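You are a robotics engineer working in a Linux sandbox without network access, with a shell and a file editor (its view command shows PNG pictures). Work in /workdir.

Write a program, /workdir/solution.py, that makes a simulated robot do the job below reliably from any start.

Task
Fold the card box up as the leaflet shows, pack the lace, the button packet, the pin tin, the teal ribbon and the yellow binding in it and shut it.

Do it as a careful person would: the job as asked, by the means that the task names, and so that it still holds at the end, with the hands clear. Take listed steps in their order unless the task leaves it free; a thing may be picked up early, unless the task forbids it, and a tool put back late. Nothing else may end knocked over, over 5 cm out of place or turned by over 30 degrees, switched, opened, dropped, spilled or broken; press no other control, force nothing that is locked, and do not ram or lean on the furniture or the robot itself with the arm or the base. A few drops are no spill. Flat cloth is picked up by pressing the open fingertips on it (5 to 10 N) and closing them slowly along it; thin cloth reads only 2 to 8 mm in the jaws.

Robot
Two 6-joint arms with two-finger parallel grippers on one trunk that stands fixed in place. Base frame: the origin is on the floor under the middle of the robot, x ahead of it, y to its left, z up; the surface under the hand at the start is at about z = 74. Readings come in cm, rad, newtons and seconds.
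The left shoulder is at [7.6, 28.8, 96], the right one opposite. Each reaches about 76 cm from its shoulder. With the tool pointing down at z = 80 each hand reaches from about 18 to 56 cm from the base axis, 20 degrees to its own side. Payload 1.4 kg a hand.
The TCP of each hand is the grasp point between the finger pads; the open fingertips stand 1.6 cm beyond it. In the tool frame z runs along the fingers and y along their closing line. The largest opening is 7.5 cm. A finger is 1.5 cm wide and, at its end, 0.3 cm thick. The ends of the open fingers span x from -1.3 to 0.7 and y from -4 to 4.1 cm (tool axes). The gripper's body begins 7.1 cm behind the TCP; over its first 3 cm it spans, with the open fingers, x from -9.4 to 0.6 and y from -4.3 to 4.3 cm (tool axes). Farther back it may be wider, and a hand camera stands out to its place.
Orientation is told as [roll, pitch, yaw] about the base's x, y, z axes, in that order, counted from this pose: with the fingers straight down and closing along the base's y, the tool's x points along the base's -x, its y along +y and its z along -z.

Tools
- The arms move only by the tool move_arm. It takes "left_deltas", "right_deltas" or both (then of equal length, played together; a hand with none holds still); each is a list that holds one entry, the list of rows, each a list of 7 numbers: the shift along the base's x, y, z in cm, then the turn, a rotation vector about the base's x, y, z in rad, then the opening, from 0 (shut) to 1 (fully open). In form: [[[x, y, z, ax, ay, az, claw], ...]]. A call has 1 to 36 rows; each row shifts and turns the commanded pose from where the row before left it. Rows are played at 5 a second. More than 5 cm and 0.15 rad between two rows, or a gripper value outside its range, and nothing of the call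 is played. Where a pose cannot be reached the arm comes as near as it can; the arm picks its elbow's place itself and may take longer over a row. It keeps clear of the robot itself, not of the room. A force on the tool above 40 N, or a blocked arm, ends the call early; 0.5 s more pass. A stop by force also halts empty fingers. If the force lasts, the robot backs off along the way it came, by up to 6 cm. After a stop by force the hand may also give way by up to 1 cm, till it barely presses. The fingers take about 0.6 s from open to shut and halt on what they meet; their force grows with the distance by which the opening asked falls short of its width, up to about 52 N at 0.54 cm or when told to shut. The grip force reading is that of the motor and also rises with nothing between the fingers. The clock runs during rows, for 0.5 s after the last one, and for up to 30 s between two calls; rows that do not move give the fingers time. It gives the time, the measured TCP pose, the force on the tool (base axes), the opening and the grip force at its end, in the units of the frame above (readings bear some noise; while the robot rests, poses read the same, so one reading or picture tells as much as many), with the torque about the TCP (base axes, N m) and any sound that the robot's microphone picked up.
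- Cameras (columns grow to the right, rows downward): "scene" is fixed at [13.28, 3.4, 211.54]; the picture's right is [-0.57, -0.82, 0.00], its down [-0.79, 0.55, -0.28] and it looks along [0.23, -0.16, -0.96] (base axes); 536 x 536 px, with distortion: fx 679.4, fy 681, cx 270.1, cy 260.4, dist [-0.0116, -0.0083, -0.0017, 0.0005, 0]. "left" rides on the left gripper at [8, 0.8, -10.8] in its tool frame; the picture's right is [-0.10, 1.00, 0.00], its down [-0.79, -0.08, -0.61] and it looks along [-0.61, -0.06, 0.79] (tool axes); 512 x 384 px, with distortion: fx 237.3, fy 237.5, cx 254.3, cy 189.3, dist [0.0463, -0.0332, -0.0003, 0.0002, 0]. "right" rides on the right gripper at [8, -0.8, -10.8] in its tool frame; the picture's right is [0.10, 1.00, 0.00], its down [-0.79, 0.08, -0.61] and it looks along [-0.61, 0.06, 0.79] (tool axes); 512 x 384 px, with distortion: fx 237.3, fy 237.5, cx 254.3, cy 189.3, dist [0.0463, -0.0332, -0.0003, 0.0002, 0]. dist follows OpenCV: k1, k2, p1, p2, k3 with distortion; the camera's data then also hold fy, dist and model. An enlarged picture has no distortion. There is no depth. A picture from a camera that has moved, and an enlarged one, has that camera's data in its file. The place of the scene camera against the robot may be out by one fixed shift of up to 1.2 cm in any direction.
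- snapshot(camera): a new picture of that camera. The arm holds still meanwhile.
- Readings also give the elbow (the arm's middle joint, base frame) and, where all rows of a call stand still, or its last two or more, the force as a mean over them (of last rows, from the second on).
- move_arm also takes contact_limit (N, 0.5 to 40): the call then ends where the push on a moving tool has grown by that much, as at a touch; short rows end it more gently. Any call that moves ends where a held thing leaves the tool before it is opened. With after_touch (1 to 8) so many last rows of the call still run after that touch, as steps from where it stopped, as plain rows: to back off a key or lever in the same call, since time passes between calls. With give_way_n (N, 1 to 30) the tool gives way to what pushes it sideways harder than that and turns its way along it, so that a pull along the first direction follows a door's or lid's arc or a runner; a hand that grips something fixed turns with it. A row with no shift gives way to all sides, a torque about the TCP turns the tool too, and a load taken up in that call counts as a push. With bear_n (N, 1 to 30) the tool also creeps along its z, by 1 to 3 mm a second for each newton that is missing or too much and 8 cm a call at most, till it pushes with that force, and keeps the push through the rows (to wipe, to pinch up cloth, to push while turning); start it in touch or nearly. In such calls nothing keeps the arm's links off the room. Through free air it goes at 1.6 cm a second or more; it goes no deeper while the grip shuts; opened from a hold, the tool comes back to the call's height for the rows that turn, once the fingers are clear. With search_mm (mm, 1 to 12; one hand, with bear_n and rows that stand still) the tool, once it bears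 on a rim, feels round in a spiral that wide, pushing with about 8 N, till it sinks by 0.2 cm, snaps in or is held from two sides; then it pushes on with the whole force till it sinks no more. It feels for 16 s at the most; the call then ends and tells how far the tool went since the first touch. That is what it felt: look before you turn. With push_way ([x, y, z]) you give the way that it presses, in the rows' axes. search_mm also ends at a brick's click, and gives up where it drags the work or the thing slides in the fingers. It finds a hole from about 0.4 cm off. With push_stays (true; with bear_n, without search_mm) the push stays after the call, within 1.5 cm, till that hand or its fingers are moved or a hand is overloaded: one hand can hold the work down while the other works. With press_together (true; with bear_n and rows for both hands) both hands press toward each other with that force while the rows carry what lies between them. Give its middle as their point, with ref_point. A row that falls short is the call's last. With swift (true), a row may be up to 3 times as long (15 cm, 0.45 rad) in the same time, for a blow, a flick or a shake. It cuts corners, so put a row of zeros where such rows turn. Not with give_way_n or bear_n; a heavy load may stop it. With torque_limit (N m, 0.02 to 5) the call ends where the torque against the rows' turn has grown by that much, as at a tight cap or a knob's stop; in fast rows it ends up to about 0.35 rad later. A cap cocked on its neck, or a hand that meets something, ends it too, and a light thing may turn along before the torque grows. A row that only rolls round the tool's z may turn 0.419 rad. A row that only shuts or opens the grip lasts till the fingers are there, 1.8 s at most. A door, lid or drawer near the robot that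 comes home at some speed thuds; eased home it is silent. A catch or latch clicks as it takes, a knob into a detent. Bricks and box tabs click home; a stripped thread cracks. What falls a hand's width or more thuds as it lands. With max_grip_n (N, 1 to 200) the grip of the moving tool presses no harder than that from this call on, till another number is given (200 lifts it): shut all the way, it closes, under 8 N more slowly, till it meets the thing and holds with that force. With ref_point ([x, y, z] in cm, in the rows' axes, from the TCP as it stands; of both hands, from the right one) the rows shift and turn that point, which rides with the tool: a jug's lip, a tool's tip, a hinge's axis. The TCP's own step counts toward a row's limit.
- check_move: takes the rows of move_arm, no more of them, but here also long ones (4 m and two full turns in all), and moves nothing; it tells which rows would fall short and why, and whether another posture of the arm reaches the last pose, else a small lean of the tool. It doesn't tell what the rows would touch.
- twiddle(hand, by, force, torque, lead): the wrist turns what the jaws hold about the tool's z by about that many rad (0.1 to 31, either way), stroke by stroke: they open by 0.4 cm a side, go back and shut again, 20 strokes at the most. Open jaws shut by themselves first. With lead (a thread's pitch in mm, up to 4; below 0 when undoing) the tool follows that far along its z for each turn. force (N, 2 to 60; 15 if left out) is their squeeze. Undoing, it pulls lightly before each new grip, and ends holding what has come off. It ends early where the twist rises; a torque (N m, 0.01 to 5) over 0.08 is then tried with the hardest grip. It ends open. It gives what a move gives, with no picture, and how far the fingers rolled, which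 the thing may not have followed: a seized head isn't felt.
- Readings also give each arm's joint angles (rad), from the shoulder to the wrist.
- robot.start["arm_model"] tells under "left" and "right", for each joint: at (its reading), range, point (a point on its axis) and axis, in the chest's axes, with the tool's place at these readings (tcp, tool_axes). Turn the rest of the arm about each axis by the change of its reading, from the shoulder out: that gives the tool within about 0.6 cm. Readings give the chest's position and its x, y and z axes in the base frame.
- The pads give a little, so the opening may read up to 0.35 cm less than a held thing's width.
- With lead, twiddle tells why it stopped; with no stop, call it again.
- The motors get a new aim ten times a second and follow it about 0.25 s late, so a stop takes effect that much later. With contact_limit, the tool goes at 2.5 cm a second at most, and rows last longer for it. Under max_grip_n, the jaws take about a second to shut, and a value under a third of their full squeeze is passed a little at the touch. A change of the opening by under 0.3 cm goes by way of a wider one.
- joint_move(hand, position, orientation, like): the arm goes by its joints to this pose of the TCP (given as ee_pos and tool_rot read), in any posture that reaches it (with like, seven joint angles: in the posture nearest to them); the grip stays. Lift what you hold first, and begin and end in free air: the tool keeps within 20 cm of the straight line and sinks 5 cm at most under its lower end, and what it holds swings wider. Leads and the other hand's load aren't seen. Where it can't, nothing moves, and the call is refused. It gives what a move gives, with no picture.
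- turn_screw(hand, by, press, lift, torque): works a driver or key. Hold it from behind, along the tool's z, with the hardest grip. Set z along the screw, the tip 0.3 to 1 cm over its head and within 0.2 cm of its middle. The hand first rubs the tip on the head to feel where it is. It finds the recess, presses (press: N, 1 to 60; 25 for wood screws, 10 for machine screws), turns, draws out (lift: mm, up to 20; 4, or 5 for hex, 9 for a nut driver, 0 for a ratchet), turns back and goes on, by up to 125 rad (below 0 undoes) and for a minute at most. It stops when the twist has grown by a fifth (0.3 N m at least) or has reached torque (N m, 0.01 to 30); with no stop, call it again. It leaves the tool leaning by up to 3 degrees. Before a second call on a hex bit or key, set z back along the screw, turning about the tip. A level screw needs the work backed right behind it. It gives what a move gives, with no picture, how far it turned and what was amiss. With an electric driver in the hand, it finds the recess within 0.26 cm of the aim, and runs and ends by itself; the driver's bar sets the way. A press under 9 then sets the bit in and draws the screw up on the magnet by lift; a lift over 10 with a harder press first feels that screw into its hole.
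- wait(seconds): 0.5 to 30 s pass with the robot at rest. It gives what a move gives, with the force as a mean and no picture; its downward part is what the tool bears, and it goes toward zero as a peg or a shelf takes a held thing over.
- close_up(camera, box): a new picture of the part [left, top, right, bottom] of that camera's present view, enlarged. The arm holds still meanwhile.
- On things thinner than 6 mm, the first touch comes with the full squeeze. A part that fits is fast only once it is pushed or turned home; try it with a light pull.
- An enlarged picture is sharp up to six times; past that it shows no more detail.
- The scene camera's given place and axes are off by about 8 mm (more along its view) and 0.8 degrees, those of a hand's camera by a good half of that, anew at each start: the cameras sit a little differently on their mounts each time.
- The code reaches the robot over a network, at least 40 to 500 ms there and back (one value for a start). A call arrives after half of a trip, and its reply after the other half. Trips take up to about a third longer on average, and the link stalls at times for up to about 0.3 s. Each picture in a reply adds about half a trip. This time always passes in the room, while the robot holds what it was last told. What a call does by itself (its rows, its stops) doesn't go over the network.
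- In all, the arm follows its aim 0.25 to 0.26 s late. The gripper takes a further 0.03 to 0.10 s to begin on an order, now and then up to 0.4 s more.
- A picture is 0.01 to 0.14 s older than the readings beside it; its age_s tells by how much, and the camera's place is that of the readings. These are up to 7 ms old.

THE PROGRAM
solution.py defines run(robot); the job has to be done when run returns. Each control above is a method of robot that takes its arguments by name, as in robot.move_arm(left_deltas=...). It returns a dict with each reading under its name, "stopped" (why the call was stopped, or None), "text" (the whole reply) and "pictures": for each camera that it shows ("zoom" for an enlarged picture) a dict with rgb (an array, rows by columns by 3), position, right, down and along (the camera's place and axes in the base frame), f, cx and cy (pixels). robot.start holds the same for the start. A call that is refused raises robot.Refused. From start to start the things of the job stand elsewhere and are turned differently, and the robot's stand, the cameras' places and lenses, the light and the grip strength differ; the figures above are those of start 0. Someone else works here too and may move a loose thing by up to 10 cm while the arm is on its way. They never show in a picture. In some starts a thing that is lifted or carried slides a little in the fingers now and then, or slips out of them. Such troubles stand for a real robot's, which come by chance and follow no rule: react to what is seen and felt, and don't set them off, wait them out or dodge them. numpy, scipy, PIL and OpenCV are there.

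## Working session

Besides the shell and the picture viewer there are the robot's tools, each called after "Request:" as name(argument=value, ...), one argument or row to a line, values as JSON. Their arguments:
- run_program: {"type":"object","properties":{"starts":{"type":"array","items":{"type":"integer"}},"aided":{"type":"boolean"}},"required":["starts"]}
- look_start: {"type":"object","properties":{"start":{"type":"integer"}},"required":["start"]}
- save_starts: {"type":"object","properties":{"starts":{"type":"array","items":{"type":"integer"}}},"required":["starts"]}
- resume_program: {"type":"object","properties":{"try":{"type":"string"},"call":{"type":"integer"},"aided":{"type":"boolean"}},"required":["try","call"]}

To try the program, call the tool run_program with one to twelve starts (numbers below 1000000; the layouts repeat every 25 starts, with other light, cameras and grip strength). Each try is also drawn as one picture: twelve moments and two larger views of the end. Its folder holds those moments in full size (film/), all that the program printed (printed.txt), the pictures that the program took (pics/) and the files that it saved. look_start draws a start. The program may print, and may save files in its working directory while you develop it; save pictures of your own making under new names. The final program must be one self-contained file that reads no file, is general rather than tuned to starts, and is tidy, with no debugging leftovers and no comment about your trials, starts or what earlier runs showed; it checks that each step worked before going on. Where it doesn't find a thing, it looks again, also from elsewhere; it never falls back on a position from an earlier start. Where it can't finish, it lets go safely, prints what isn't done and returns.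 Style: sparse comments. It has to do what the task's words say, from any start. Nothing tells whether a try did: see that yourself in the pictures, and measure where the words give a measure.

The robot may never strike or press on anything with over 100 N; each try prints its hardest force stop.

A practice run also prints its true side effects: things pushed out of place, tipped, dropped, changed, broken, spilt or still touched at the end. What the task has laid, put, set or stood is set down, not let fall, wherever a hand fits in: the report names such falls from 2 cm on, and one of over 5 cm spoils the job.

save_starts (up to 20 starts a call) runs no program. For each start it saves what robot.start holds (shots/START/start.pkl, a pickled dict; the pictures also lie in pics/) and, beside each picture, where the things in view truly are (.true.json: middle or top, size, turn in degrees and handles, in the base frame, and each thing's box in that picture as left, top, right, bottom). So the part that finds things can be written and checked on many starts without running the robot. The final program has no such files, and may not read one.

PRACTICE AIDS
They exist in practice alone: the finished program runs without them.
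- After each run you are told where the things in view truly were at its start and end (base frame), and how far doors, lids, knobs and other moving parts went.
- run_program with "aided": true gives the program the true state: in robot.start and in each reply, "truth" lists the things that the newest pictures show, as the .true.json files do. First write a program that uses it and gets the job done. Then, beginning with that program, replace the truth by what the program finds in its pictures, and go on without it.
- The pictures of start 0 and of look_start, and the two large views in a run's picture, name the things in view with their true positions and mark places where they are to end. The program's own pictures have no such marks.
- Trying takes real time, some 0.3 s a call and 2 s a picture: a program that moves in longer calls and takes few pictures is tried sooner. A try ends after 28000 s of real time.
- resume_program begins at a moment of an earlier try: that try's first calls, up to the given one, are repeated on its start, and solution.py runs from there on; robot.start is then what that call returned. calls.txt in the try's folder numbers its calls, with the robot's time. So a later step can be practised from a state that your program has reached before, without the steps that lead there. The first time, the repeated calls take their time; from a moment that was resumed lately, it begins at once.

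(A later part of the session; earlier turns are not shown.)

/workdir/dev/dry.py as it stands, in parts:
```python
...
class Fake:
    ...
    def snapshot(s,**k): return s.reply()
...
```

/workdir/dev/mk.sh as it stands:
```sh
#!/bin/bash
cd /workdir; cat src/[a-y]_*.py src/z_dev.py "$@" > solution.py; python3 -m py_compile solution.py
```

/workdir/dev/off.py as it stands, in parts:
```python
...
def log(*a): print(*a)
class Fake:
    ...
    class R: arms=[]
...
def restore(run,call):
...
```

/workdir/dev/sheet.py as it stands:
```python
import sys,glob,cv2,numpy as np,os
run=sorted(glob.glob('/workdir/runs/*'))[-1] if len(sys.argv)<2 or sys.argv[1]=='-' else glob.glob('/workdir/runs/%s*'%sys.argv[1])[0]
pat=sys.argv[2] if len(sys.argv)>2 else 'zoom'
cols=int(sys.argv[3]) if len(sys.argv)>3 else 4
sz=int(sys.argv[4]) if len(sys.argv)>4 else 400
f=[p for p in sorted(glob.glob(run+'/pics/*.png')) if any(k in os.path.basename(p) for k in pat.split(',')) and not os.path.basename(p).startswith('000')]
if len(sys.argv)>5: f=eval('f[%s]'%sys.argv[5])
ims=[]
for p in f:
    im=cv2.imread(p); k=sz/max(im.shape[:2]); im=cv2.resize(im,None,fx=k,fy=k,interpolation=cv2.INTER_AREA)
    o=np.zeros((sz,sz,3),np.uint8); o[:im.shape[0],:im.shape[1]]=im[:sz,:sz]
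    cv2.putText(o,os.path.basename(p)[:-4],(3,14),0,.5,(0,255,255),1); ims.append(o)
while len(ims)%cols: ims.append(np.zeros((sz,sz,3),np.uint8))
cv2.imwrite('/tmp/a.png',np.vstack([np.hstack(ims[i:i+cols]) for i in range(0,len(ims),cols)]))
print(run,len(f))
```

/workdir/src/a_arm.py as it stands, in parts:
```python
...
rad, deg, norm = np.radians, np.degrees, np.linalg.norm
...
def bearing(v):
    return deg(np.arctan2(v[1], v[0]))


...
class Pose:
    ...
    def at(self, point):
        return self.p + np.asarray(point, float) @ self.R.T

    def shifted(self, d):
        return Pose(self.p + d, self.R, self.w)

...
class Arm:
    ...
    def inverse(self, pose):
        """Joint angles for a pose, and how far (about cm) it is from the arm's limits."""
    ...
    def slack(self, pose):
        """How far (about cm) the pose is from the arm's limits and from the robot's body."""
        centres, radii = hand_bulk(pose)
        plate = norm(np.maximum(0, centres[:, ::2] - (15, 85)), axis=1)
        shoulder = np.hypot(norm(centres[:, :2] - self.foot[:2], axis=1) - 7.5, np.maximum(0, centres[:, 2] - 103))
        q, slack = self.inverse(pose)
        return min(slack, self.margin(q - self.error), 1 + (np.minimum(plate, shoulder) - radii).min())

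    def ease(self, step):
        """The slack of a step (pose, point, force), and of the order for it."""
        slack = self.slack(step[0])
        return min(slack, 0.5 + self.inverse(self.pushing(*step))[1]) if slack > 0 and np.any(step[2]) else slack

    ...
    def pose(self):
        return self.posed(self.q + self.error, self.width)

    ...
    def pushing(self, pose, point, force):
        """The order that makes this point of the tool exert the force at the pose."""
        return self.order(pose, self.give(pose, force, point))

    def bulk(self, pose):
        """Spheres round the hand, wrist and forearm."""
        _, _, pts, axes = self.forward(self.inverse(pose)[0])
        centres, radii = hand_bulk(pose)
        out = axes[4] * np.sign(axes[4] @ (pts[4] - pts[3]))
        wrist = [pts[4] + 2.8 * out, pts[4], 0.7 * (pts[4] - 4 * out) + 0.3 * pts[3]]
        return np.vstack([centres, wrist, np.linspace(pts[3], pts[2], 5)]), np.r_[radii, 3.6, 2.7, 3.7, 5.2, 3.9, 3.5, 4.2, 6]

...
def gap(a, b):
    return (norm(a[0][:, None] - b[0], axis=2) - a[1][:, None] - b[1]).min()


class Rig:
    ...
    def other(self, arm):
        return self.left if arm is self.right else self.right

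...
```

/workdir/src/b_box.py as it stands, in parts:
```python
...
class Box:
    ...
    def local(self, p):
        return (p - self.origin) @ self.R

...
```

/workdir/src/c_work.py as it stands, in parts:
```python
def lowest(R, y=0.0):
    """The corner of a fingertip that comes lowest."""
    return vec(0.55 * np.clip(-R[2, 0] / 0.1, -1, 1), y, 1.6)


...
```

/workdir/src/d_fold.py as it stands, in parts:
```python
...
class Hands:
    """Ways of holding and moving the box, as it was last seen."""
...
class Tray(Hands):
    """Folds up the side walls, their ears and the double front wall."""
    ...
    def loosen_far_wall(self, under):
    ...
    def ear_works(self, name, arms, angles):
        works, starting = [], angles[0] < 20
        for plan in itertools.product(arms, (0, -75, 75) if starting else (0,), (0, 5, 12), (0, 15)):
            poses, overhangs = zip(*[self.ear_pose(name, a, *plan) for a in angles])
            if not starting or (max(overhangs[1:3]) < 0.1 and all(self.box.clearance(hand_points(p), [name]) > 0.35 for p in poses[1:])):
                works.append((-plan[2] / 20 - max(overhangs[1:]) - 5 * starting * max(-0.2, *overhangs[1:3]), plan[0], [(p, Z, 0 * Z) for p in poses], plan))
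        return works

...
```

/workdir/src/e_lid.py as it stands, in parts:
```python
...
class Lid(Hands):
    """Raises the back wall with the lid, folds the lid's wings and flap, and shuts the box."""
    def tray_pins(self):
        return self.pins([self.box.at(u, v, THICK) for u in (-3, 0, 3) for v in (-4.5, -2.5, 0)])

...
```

View /tmp/a.png

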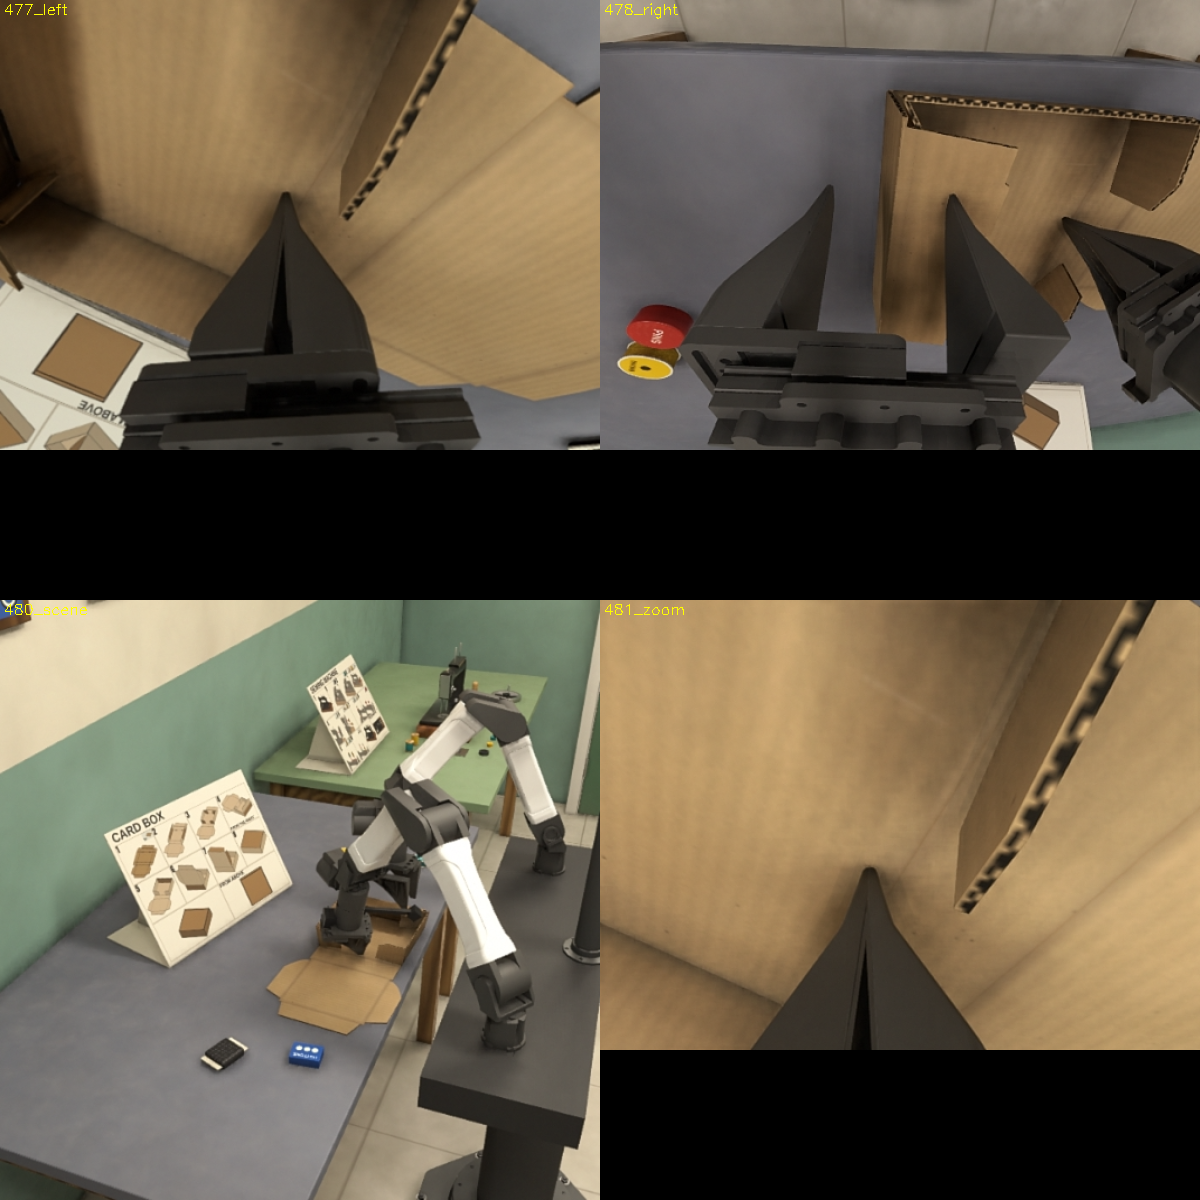

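```bash
cd /workdir && for r in 084_start17 082_start0; do echo "## $r"; grep -B12 '^squeeze' runs/$r/log.txt | cut -c1-150; done; grep -l '^squeeze' runs/*/log.txt | tr '\n' ' '; cat > /tmp/t9.py <<'E'
import sys; sys.path.insert(0,'dev')
from off import *
class Stop(Exception): pass
def su(self,*a,**k): raise Stop
Hands.set_up=su
place=restore('084_start14',239); t=Tray(place); print(place.box.angle, [deg(a.error) for a in place.rig.arms])
for m,arm,steps,plan in t.ear_works('far back ear',place.rig.arms,(25,70,110,158)):
    print(arm.name,plan[1:],'%.1f'%m,[round(arm.ease(s),1) for s in steps],[deg(arm.inverse(s[0])[0]).round() for s in steps][::3])
E
python3 /tmp/t9.py
```

```text
## 084_start17
   look11 mis 0.00 off [-0.81 -0.27] -0.5 
== stand_wall far wall | call 445 t1000 cpu59 (39.8 -7.8 2) nW88? fW86? nF87 fF83? nB84 fB86? F45 T1 I1 nw1 fw1
pair right  hold [0.39 7.41 1.9 ] [ 0.01 -0.47 -0.88] room 5.1 merit 3.6
pin l tip [-0.63  7.43 -0.16] F [ -0.01  -0.32 -22.3 ] w0.00 lag0.14 9.7 (39.8 -7.9 2) F45? T1 I1
  . r tip [-6.01 -6.04  8.32] F [ 0.34  4.74 -1.54] w6.51 lag0.06 2.0 (39.8 -7.9 2 tilt(1, 74.2)) F91 T24 I13
  . r tip [-6.02 -4.99  7.42] F [ 0.47  3.46 -2.94] w6.01 lag0.04 1.3 (39.8 -7.9 2) F91 T43 I12
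  . r tip [-6.05 -4.39  6.12] F [ 0.57  1.87 -4.52] w6.08 lag0.03 0.8 (39.8 -7.9 2) F91 T63 I12
  . r tip [-6.   -4.46  4.84] F [ 0.64  0.32 -5.93] w6.06 lag0.04 1.2 (39.8 -7.9 2) F90 T82 I12
  . r tip [-6.02 -4.67  3.53] F [ 0.7  -0.31 -6.77] w6.06 lag0.05 1.5 (39.8 -7.9 2) F90 T98 I16
  . r tip [-5.78 -4.66  2.2 ] F [ 0.71 -1.18 -5.35] w5.20 lag0.05 1.5 (39.8 -7.9 2) F90 T98 I34
  . r tip [-5.84 -5.61  1.14] F [ 0.5  -2.25 -3.74] w4.97 lag0.05 1.6 (39.8 -7.9 2) F90 T98 I51
  . r tip [-5.86 -6.15  0.87] F [ 0.31 -2.84 -3.82] w4.74 lag0.06 1.9 (39.8 -7.9 2) F90 T98 I58
squeeze r tip [-5.88 -7.91  1.19] F [ 0.03 -0.11 -0.33] w0.85 lag0.01 0.1 (39.8 -7.8 2) F90 T69 I111
## 082_start0
   look12 mis 0.00 off [ 0.46 -0.2 ] -0.2 nF+8 F-8 T+17
== stand_wall far wall | call 447 t832 cpu62 (39.0 -8.0 3) nW86? fW85? nF83 fF81? nB85 fB83? F44 T1 I1 fw1
pair right  hold [0.4 7.4 1.9] [ 0.01 -0.47 -0.88] room 5.9 merit 6.1
pin l tip [ 0.52  7.16 -0.08] F [  0.02   0.46 -22.82] w0.01 lag0.13 9.8 (39.0 -8.0 3) F44? T1 I1
  . r tip [-4.43 -6.33  8.36] F [-0.09  5.23 -1.86] w5.97 lag0.06 2.1 (39.0 -8.0 3 tilt(2, 74.5)) F92 T17 I12
  . r tip [-4.45 -5.92  7.38] F [-0.34  5.62 -3.96] w5.96 lag0.06 2.1 (39.0 -8.0 3) F92 T30 I12
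  . r tip [-4.47 -5.05  6.11] F [-0.53  4.31 -5.68] w6.00 lag0.04 1.5 (39.0 -8.0 3) F92 T57 I12
  . r tip [-4.47 -4.98  5.65] F [ -0.49   4.31 -11.99] w6.01 lag0.05 2.0 (39.0 -8.0 3) F92 T60 I18
  . r tip [-4.44 -5.05  5.05] F [ -0.47   5.26 -19.43] w5.99 lag0.08 3.2 (39.0 -8.0 3) F92 T52 I41
  . r tip [-4.34 -5.11  4.82] F [ -0.46   6.67 -29.07] w5.12 lag0.13 4.7 (39.0 -8.0 2) F92 T51 I46
  . r tip [-4.72 -5.62  4.12] F [ -0.48   4.83 -37.17] w4.84 lag0.18 6.1 (39.0 -8.0 2) F91 T46 I58
  . r tip [-4.93 -5.74  0.06] F [ -0.31   0.5  -23.31] w4.17 lag0.09 4.0 (39.0 -8.0 2) F89 T90 I68
squeeze r tip [-5.03 -8.02  0.46] F [ 0.52 -0.4   4.49] w0.82 lag0.02 0.8 (39.0 -8.0 3 tilt(1, 74.2)) F90 T69 I111
runs/015_start14/log.txt runs/017_start14/log.txt runs/020_start14/log.txt runs/037_start14/log.txt runs/038_start14/log.txt runs/059_start14/log.txt runs/061_start14/log.txt runs/062_start14/log.txt runs/063_start14/log.txt runs/064_start14/log.txt runs/065_start14/log.txt runs/082_start0/log.txt runs/084_start13/log.txt runs/084_start17/log.txt {'base': 0.0, 'front': 0.0, 'top': 0.0, 'inner': 0.0, 'back': 0.0, 'lid': 0.0, 'flap': 0.0, 'near wall': 92.5, 'near front ear': -32.0, 'near back ear': -32.0, 'near wing': 0.0, 'far wall': 80.5, 'far front ear': -15.5, 'far back ear': 44.5, 'far wing': 0.0} [array([ 0.54,  0.03,  0.42, -1.16, -0.91,  6.12]), array([-0.58, -0.39,  0.85,  0.28,  1.52, -0.06])]
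left (0, 0, 0) -0.7 [np.float64(0.5), np.float64(4.8), np.float64(4.2), np.float64(1.0)] [array([29., 77., 30., 73., 90., 51.]), array([ 35.,  72.,  36.,  72.,  90., 107.])]
left (0, 0, 15) -0.1 [np.float64(0.5), np.float64(7.0), np.float64(4.4), np.float64(3.9)] [array([29., 77., 30., 73., 90., 51.]), array([ 35.,  54.,  74.,  37.,  90., 107.])]
left (0, 5, 0) -0.7 [np.float64(-0.8), np.float64(5.1), np.float64(4.7), np.float64(3.0)] [array([28., 85., 14., 84., 86., 50.]), array([ 35.,  64.,  53.,  59.,  91., 107.])]
left (0, 5, 15) -0.2 [np.float64(-0.8), np.float64(7.6), np.float64(4.8), np.float64(3.9)] [array([28., 85., 14., 84., 86., 50.]), array([ 35.,  51.,  83.,  27.,  91., 107.])]
left (0, 12, 0) -0.8 [np.float64(-2.8), np.float64(5.5), np.float64(5.1), np.float64(3.8)] [array([26., 86., 14., 88., 81., 48.]), array([ 35.,  56.,  68.,  43.,  92., 107.])]
left (0, 12, 15) -0.3 [np.float64(-2.8), np.float64(8.5), np.float64(5.2), np.float64(3.8)] [array([26., 86., 14., 88., 81., 48.]), array([ 35.,  47.,  93.,  13.,  92., 107.])]
right (0, 0, 0) -0.2 [np.float64(-4.2), np.float64(-1.1), np.float64(2.7), np.float64(4.4)] [array([37., 85., 14., 81., 90., 14.]), array([  36.,   56.,   68.,   56.,   90., -106.])]
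right (0, 0, 15) -0.6 [np.float64(-4.2), np.float64(4.9), np.float64(8.9), np.float64(4.4)] [array([37., 85., 14., 81., 90., 14.]), array([  37.,   44.,   94.,   27.,   91., -105.])]
right (0, 5, 0) -0.2 [np.float64(-6.3), np.float64(-3.0), np.float64(1.9), np.float64(4.9)] [array([36., 86., 14., 85., 89., 14.]), array([  38.,   54.,   72.,   51.,   94., -104.])]
right (0, 5, 15) -0.6 [np.float64(-6.3), np.float64(3.1), np.float64(8.2), np.float64(5.0)] [array([36., 86., 14., 85., 89., 14.]), array([  39.,   43.,   97.,   23.,   96., -104.])]
right (0, 12, 0) -0.4 [np.float64(-9.2), np.float64(-5.6), np.float64(0.6), np.float64(5.6)] [array([36., 87., 14., 91., 87., 13.]), array([  40.,   52.,   78.,   45.,  101., -102.])]
right (0, 12, 15) -0.6 [np.float64(-9.2), np.float64(0.6), np.float64(6.8), np.float64(5.7)] [array([36., 87., 14., 91., 87., 13.]), array([  41.,   43.,  100.,   16.,  103., -102.])]
```

```bash
cd /workdir && grep -B3 -A1 '^raised' runs/082_start0/log.txt runs/084_start17/log.txt runs/07[0-9]*/log.txt runs/06[6-9]*/log.txt | cut -c1-190 | tail -40; cat > /tmp/t9.py <<'E'
import sys; sys.path.insert(0,'dev')
from off import *
place=restore('084_start13',515); t=Lid(place); box=place.box; print(box.origin,box.yaw,[deg(a.error) for a in place.rig.arms])
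arm=place.rig.right
W=list(t.tray_pins()(arm)); print(len(W))
for m,s in sorted(W,key=lambda w:-w[0])[:400:6]:
    print('%.1f'%m,box.local(s[0].at(s[1])),s[0].R[:,2],'cam %.0f'%bearing(s[0].R[:,0]),'%.1f'%arm.ease(s))
E
python3 /tmp/t9.py | head -30
```

```text
runs/082_start0/log.txt-tipped r tip [-8.88 -2.06 12.2 ] F [-1.25  5.06  8.21] w0.34 lag0.07 3.4 (39.3 -6.5 5 tilt(37, 79.5)) B34 L4
runs/082_start0/log.txt-pair left  hold [-2.8  -0.79  1.75] [ 0.09  0.46 -0.88] room 1.3 merit 3.1
runs/082_start0/log.txt-pin r tip [-2.82 -0.95 -0.01] F [ -0.4    0.12 -23.07] w0.00 lag0.20 8.1 (39.8 -8.4 7) B7? L-0?
runs/082_start0/log.txt:raised l tip [ 0.31 -0.55 17.52] F [ 0.38 -0.47 -2.58] w4.00 lag0.03 1.3 (39.8 -8.4 7) B90 L33
runs/082_start0/log.txt-   look14 mis 0.00 off [ 0.34 -0.2 ] -0.3 
--
runs/084_start17/log.txt-pair left  hold [-0.73  0.27  1.8 ] [ 0.4   0.25 -0.88] room 1.2 merit -2.2
runs/084_start17/log.txt-pin r tip [-1.88  0.3  -0.09] F [  0.99  -0.14 -17.49] w0.01 lag0.19 9.7 (40.4 -8.5 13) B7 L-0?
runs/084_start17/log.txt-NOTE ['the right forearm leant on something, up to 16 N']
runs/084_start17/log.txt:raised l tip [ 2.17  6.17 19.71] F [ -0.4  -17.67 -16.65] w4.16 lag0.23 6.6 (40.4 -8.5 13) B82 L-0?
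runs/084_start17/log.txt-NOTE ['the right forearm leant on something, up to 16 N']
[39.85 -8.1  74.  ] 11.299999999999999 [array([1.01, 0.12, 0.47, 0.85, 3.06, 0.5 ]), array([ 0.87, -0.13,  0.4 ,  0.64,  1.05,  0.01])]
180
3.0 [-3.   0.   0.3] [ 0.  0. -1.] cam -145 11.5
2.3 [-3.  -2.5  0.3] [ 0.  0. -1.] cam -79 15.1
2.1 [-3.  -2.5  0.3] [ 0.23 -0.06 -0.97] cam -148 12.2
1.7 [-3.   0.   0.3] [ 0.2   0.14 -0.97] cam 179 11.1
1.6 [0.  0.  0.3] [ 0.05  0.24 -0.97] cam -148 12.4
1.4 [-3.  -2.5  0.3] [ 0.21  0.12 -0.97] cam -113 15.9
1.4 [ 0.  -2.5  0.3] [-0.12  0.21 -0.97] cam -81 12.2
1.4 [ 3.  -2.5  0.3] [-0.11  0.21 -0.97] cam -82 9.4
1.2 [-3.  -2.5  0.3] [ 0.23 -0.06 -0.97] cam -114 15.4
1.1 [0.  0.  0.3] [ 0.39  0.25 -0.88] cam -147 13.1
1.1 [ 0.  -2.5  0.3] [ 0.23 -0.06 -0.97] cam 175 14.1
1.0 [-3.  -2.5  0.3] [-0.12  0.21 -0.97] cam -115 12.6
0.8 [-3.   0.   0.3] [ 0.24 -0.04 -0.97] cam 144 12.0
0.8 [0.  0.  0.3] [ 0.46 -0.1  -0.88] cam 179 11.2
0.7 [ 3.  -4.5  0.3] [ 0.23 -0.08 -0.97] cam -119 11.7
0.7 [ 3.  -0.   0.3] [ 0.24 -0.06 -0.97] cam -148 9.6
0.6 [-3.  -2.5  0.3] [ 0.06  0.23 -0.97] cam -150 14.4
0.6 [-3.   0.   0.3] [ 0.2   0.14 -0.97] cam -75 14.9
0.5 [ 3.  -2.5  0.3] [ 0.23 -0.07 -0.97] cam 174 11.5
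0.4 [ 3.  -2.5  0.3] [ 0.41  0.22 -0.88] cam -80 17.9
0.3 [ 3.  -0.   0.3] [ 0.11  0.46 -0.88] cam -115 14.9
0.3 [-3.   0.   0.3] [-0.14  0.2  -0.97] cam -180 12.0
0.1 [-3.  -4.5  0.3] [ 0.07  0.23 -0.97] cam -81 17.8
-0.0 [ 3.  -2.5  0.3] [ 0.41  0.22 -0.88] cam -152 16.0
-0.1 [0.  0.  0.3] [ 0.46 -0.1  -0.88] cam -111 15.1
-0.2 [ 3.  -2.5  0.3] [ 0.14  0.45 -0.88] cam -79 17.1
-0.2 [ 3.  -4.5  0.3] [ 0.23 -0.08 -0.97] cam -85 14.0
-0.5 [0.  0.  0.3] [ 0.1   0.46 -0.88] cam -151 16.2
```

```bash
cd /workdir && cat > /tmp/t9.py <<'E'
import sys; sys.path.insert(0,'dev')
from off import *
place=restore('084_start19',115); box=place.box; rig=place.rig
print(box.origin,box.yaw,[deg(a.error) for a in rig.arms],place.edge)
class Stop(Exception): pass
def su(self,arm,pose,hold,force=24,brace=0):
    h=rig.other(arm); print(h.name,hold.p,deg(h.inverse(hold)[0]),h.slack(hold)); o=h.pushing(hold,lowest(hold.R),-24*Z+brace); print(o.p,deg(h.inverse(o)[0]),h.inverse(o)[1],h.slack(o))
    print(gap(h.bulk(hold),arm.bulk(pose.shifted(6*Z))),gap(h.bulk(o),arm.bulk(pose.shifted(6*Z))))
    raise Stop
Hands.set_up=su
try: Tray(place).loosen_far_wall(1)
except Stop: pass
E
python3 /tmp/t9.py; cat > dev/peek.py <<'E'
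def run(robot):
    log(robot.start['text'])
    for c in ('left','right','scene'): r=robot.snapshot(camera=c)
E
dev/mk.sh dev/peek.py
```

```text
[37.49 -7.26 74.  ] 1.3133251998141475 [array([ 2.49,  0.46, -0.38, -0.05,  1.96, -2.15]), array([-1.92,  0.2 ,  0.64,  4.4 ,  0.41,  4.92])] 28.5
pair right [4, -1, 30, -23.1, 0] hold [11.15  4.44  1.9 ] [ 0.06 -0.47 -0.88] room 3.1 merit 2.0
left [48.53 -2.56 75.9 ] [31.1  66.33 54.82 40.7  68.31 -3.42] 3.2766132568301103
[43.28  2.91 69.01] [29.3  72.43 59.02 46.93 70.54 -2.34] 3.9727070279446366 3.9727070279446366
10.152209762735035 10.660408534012673
```

Request:
resume_program(
  try="084_start19",
  call=119,
  aided=true,
)

```text
start 19: the program ran to its end; ended at 265 s after 3 calls; force stops 0; side effects: trim box is still touched; picture: runs/086_start19/film.png
truly, at the start (base frame, cm): card box middle [52.6, -19.3, 74.1], turned -19.0 degrees; lace middle [52.9, 23.4, 74.9], turned 62.0 degrees; card box inside top [52.7, -19.2, 74.3], turned -19.0 degrees; button packet middle [68.8, 23.3, 74.9], turned 103.0 degrees; pin tin middle [71.1, -26.8, 74.9], turned 170.0 degrees; teal ribbon middle [39.3, -40.9, 74.9], turned 177.0 degrees; yellow binding middle [64.1, -45.7, 74.9], turned -142.0 degrees; card box inner wall middle [47.5, -34.5, 74.1], turned to 0.0 degrees (shut 90.0, open 0.0); card box wall top middle [48.4, -32.0, 74.1], turned to -0.0 degrees (shut 90.0, open 0.0); card box left front ear middle [38.3, -25.8, 74.1], turned to -0.0 degrees (shut 90.0, open 0.0); card box front wall middle [49.3, -29.4, 74.1], turned to -0.0 degrees (shut 90.0, open 0.0)
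truly, at the end (base frame, cm): card box middle [38.8, -6.8, 74.1], turned 3.0 degrees; lace middle [53.9, 33.7, 74.9], turned 3.0 degrees; card box inside top [38.8, -6.6, 74.3], turned 3.0 degrees; button packet middle [68.8, 23.3, 74.9], turned 103.0 degrees; pin tin middle [71.1, -26.8, 74.9], turned 170.0 degrees; teal ribbon middle [39.3, -40.9, 74.9], turned 177.0 degrees; yellow binding middle [64.1, -45.7, 74.9], turned -142.0 degrees; card box right back ear middle [49.7, 4.4, 74.2], turned to 0.2 degrees (shut 90.0, open 0.0); card box right side middle [50.3, -6.1, 74.2], turned to 0.3 degrees (shut 90.0, open 0.0); card box left side middle [27.2, -7.4, 74.2], turned to 0.2 degrees (shut 90.0, open 0.0); card box left back ear middle [26.7, 3.1, 74.2], turned to 0.2 degrees (shut 90.0, open 0.0); card box back wall middle [38.2, 3.8, 74.2], turned to 0.1 degrees (shut 90.0, open 0.0); card box right lid wing middle [48.2, 14.7, 74.2], turned to 0.5 degrees (shut 90.0, open 0.0); card box lid middle [37.7, 13.8, 74.2], turned to -0.1 degrees (shut 90.0, open 0.0); card box left front ear middle [27.9, -18.1, 74.2], turned to 0.0 degrees (shut 90.0, open 0.0); card box left lid wing middle [27.1, 13.6, 74.2], turned to 0.5 degrees (shut 90.0, open 0.0)
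truly, parts that move: card box inner wall turns from 90 (shut) to 0 (open) degrees: 0 at the start, 0 to 0 on the way, 0 at the end; card box wall top turns from 90 (shut) to 0 (open) degrees: -0 at the start, -0 to -0 on the way, 0 at the end; card box left front ear turns from 90 (shut) to 0 (open) degrees: -0 at the start, -0 to -0 on the way, 0 at the end; card box front wall turns from 90 (shut) to 0 (open) degrees: -0 at the start, -0 to 0.1 on the way, 0.1 at the end; card box right front ear turns from 90 (shut) to 0 (open) degrees: -0 at the start, -0 to -0 on the way, 0 at the end; card box left side turns from 90 (shut) to 0 (open) degrees: 0 at the start, 0 to 0.2 on the way, 0.2 at the end; card box right side turns from 90 (shut) to 0 (open) degrees: 0 at the start, 0 to 0.3 on the way, 0.3 at the end; card box left back ear turns from 90 (shut) to 0 (open) degrees: 0 at the start, 0 to 0.2 on the way, 0.2 at the end
```

```bash
cd /workdir && cat runs/086_start19/log.txt | grep -v chest | cut -c1-150; python3 dev/sheet.py 086 left,right,scene 3 500
```

```text
clock: 263.3
left_ee_pos: [46.14, 0.32, 76.29]
left_tool_rot: [-0.332, -0.227, -0.59]
left_wrist_force: [0.0, 0.1, 3.9]
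left_ft_torque: [0.06, 0.03, -0.03]
left_gripper_width: 0.03
left_grip_force: 0.7
left_joint angles: [0.529, 1.091, 0.0, 1.056, 0.789, 1.225, -0.065]
left_elbow: [27.75, 17.16, 108.21]
right_ee_pos: [25.25, -0.31, 82.01]
right_tool_rot: [-0.302, -0.468, 1.962]
right_wrist_force: [0.2, 0.3, 0.0]
right_ft_torque: [-0.01, -0.04, 0.0]
right_gripper_width: 7.51
right_grip_force: 0.2
right_joint angles: [1.0, 0.206, 0.0, 2.358, 0.056, 1.386, -0.84]
right_elbow: [10.07, -23.72, 121.95]
left joints allow a turn about the tool's z of: [1.92, -2.094]
/workdir/runs/086_start19 3
```

View /tmp/a.png

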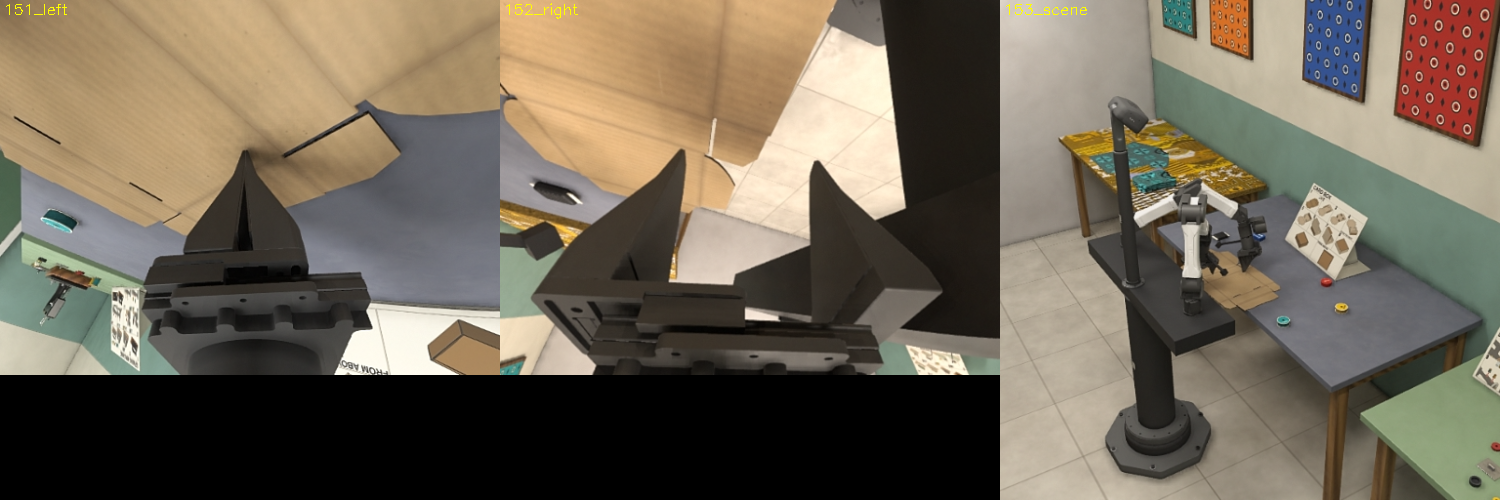

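```bash
cd /workdir && sed -n '1,/== calibrated/p' runs/084_start19/log.txt | cut -c1-200 | grep -v '^  cal'; grep -c NOTE runs/08[24]*/log.txt; grep -h NOTE runs/08[24]*/log.txt | cut -c1-110 | sed 's/[0-9.]\+/N/g' | sort | uniq -c | sort -rn
```

```text
sighted [True, True, True]
== found | call 23 t48 cpu4 (52.6 -19.3 -19) 
   seen lace [0.74 0.02] -2
   seen lace [1.12 0.31] -2
low l tip [-13.36  38.44   0.61] F [ 0.74  0.24 -3.41] w7.51 lag0.02 0.9 (52.6 -19.3 -19) 
  picked lace 4.97 of 5.0, level 0.61
put l tip [-15.75  48.65   1.13] F [ 0.03  0.07 -0.32] w4.96 lag0.00 0.1 (52.6 -19.3 -19) 
   look1 mis 0.00 off [-1.26 -1.27] 0.4 
== cleared lace | call 50 t94 cpu6 (52.6 -19.3 -19) 
NOTE ["left hand out of reach, approached as far as the arm can: row 4 (row 4: the arm would meet the robot's body; short by 0.5 cm and 0.0 rad)"]
slid [-0.77  0.53 -0.64]
slid [0.5  0.19 0.21]
NOTE ["left hand out of reach, approached as far as the arm can: row 1 (row 1: the arm would meet the robot's body; short by 0.6 cm and 0.017 rad)"]
sighted [True, True, True]
== slid | call 67 t130 cpu8 (41.6 -9.1 -4) 
slid [ 0.09  0.19 -0.18]
slid [ 0.05  0.72 -0.1 ]
sighted [True, True, True]
== slid | call 80 t159 cpu10 (38.8 -6.8 3) 
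   touch -0.55 [ 5.39 -4.83 -6.9 ]
   touch -0.28 [ 3.41 -3.78 -3.41]
   touch -0.41 [ 4.33 -0.37 -3.45]
   touch -0.10 [ 2.98 -1.3  -0.98]
   look2 mis 0.02 off [-1.31 -0.46] -1.7 
== calibrated | call 115 t251 cpu19 (38.8 -6.8 3) 
runs/082_start0/log.txt:2
runs/082_start13/log.txt:6
runs/082_start14/log.txt:7
runs/082_start17/log.txt:0
runs/082_start19/log.txt:0
runs/082_start6/log.txt:2
runs/084_start0/log.txt:2
runs/084_start13/log.txt:6
runs/084_start14/log.txt:0
runs/084_start17/log.txt:9
runs/084_start19/log.txt:10
runs/084_start6/log.txt:0
      8 NOTE ["left hand out of reach, approached as far as the arm can: row N (row N: the arm would meet the robot's 
      7 NOTE ['left hand out of reach, approached as far as the arm can: row N (row N: the arm would meet the other ar
      6 NOTE ['the right forearm leant on something, up to N N']
      4 NOTE ['right hand out of reach, approached as far as the arm can: row N (row N: the arm would meet the other a
      4 NOTE ['right hand out of reach, approached as far as the arm can: row N (row N: joint N at its end (N is at th
      3 NOTE ['stopped in row N (right hand): the force on the tool passed its limit at N N (the readings are from af
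      3 NOTE ['heard: click, click']
      2 NOTE ['stopped in row N (right hand): the arm was blocked (hand on something outside); the commanded pose is n
      2 NOTE ['right hand out of reach, approached as far as the arm can: row N (row N: joint N at its end (N is at 
      2 NOTE ["right hand out of reach, approached as far as the arm can: row N (row N: the arm would meet the robot's
      1 NOTE ['the left forearm leant on something, up to N N']
      1 NOTE ['left hand out of reach, approached as far as the arm can: row N (row N: the arm would meet the other 
      1 NOTE ["left hand out of reach, approached as far as the arm can: row N (row N: the arm can't take that pose fr
```

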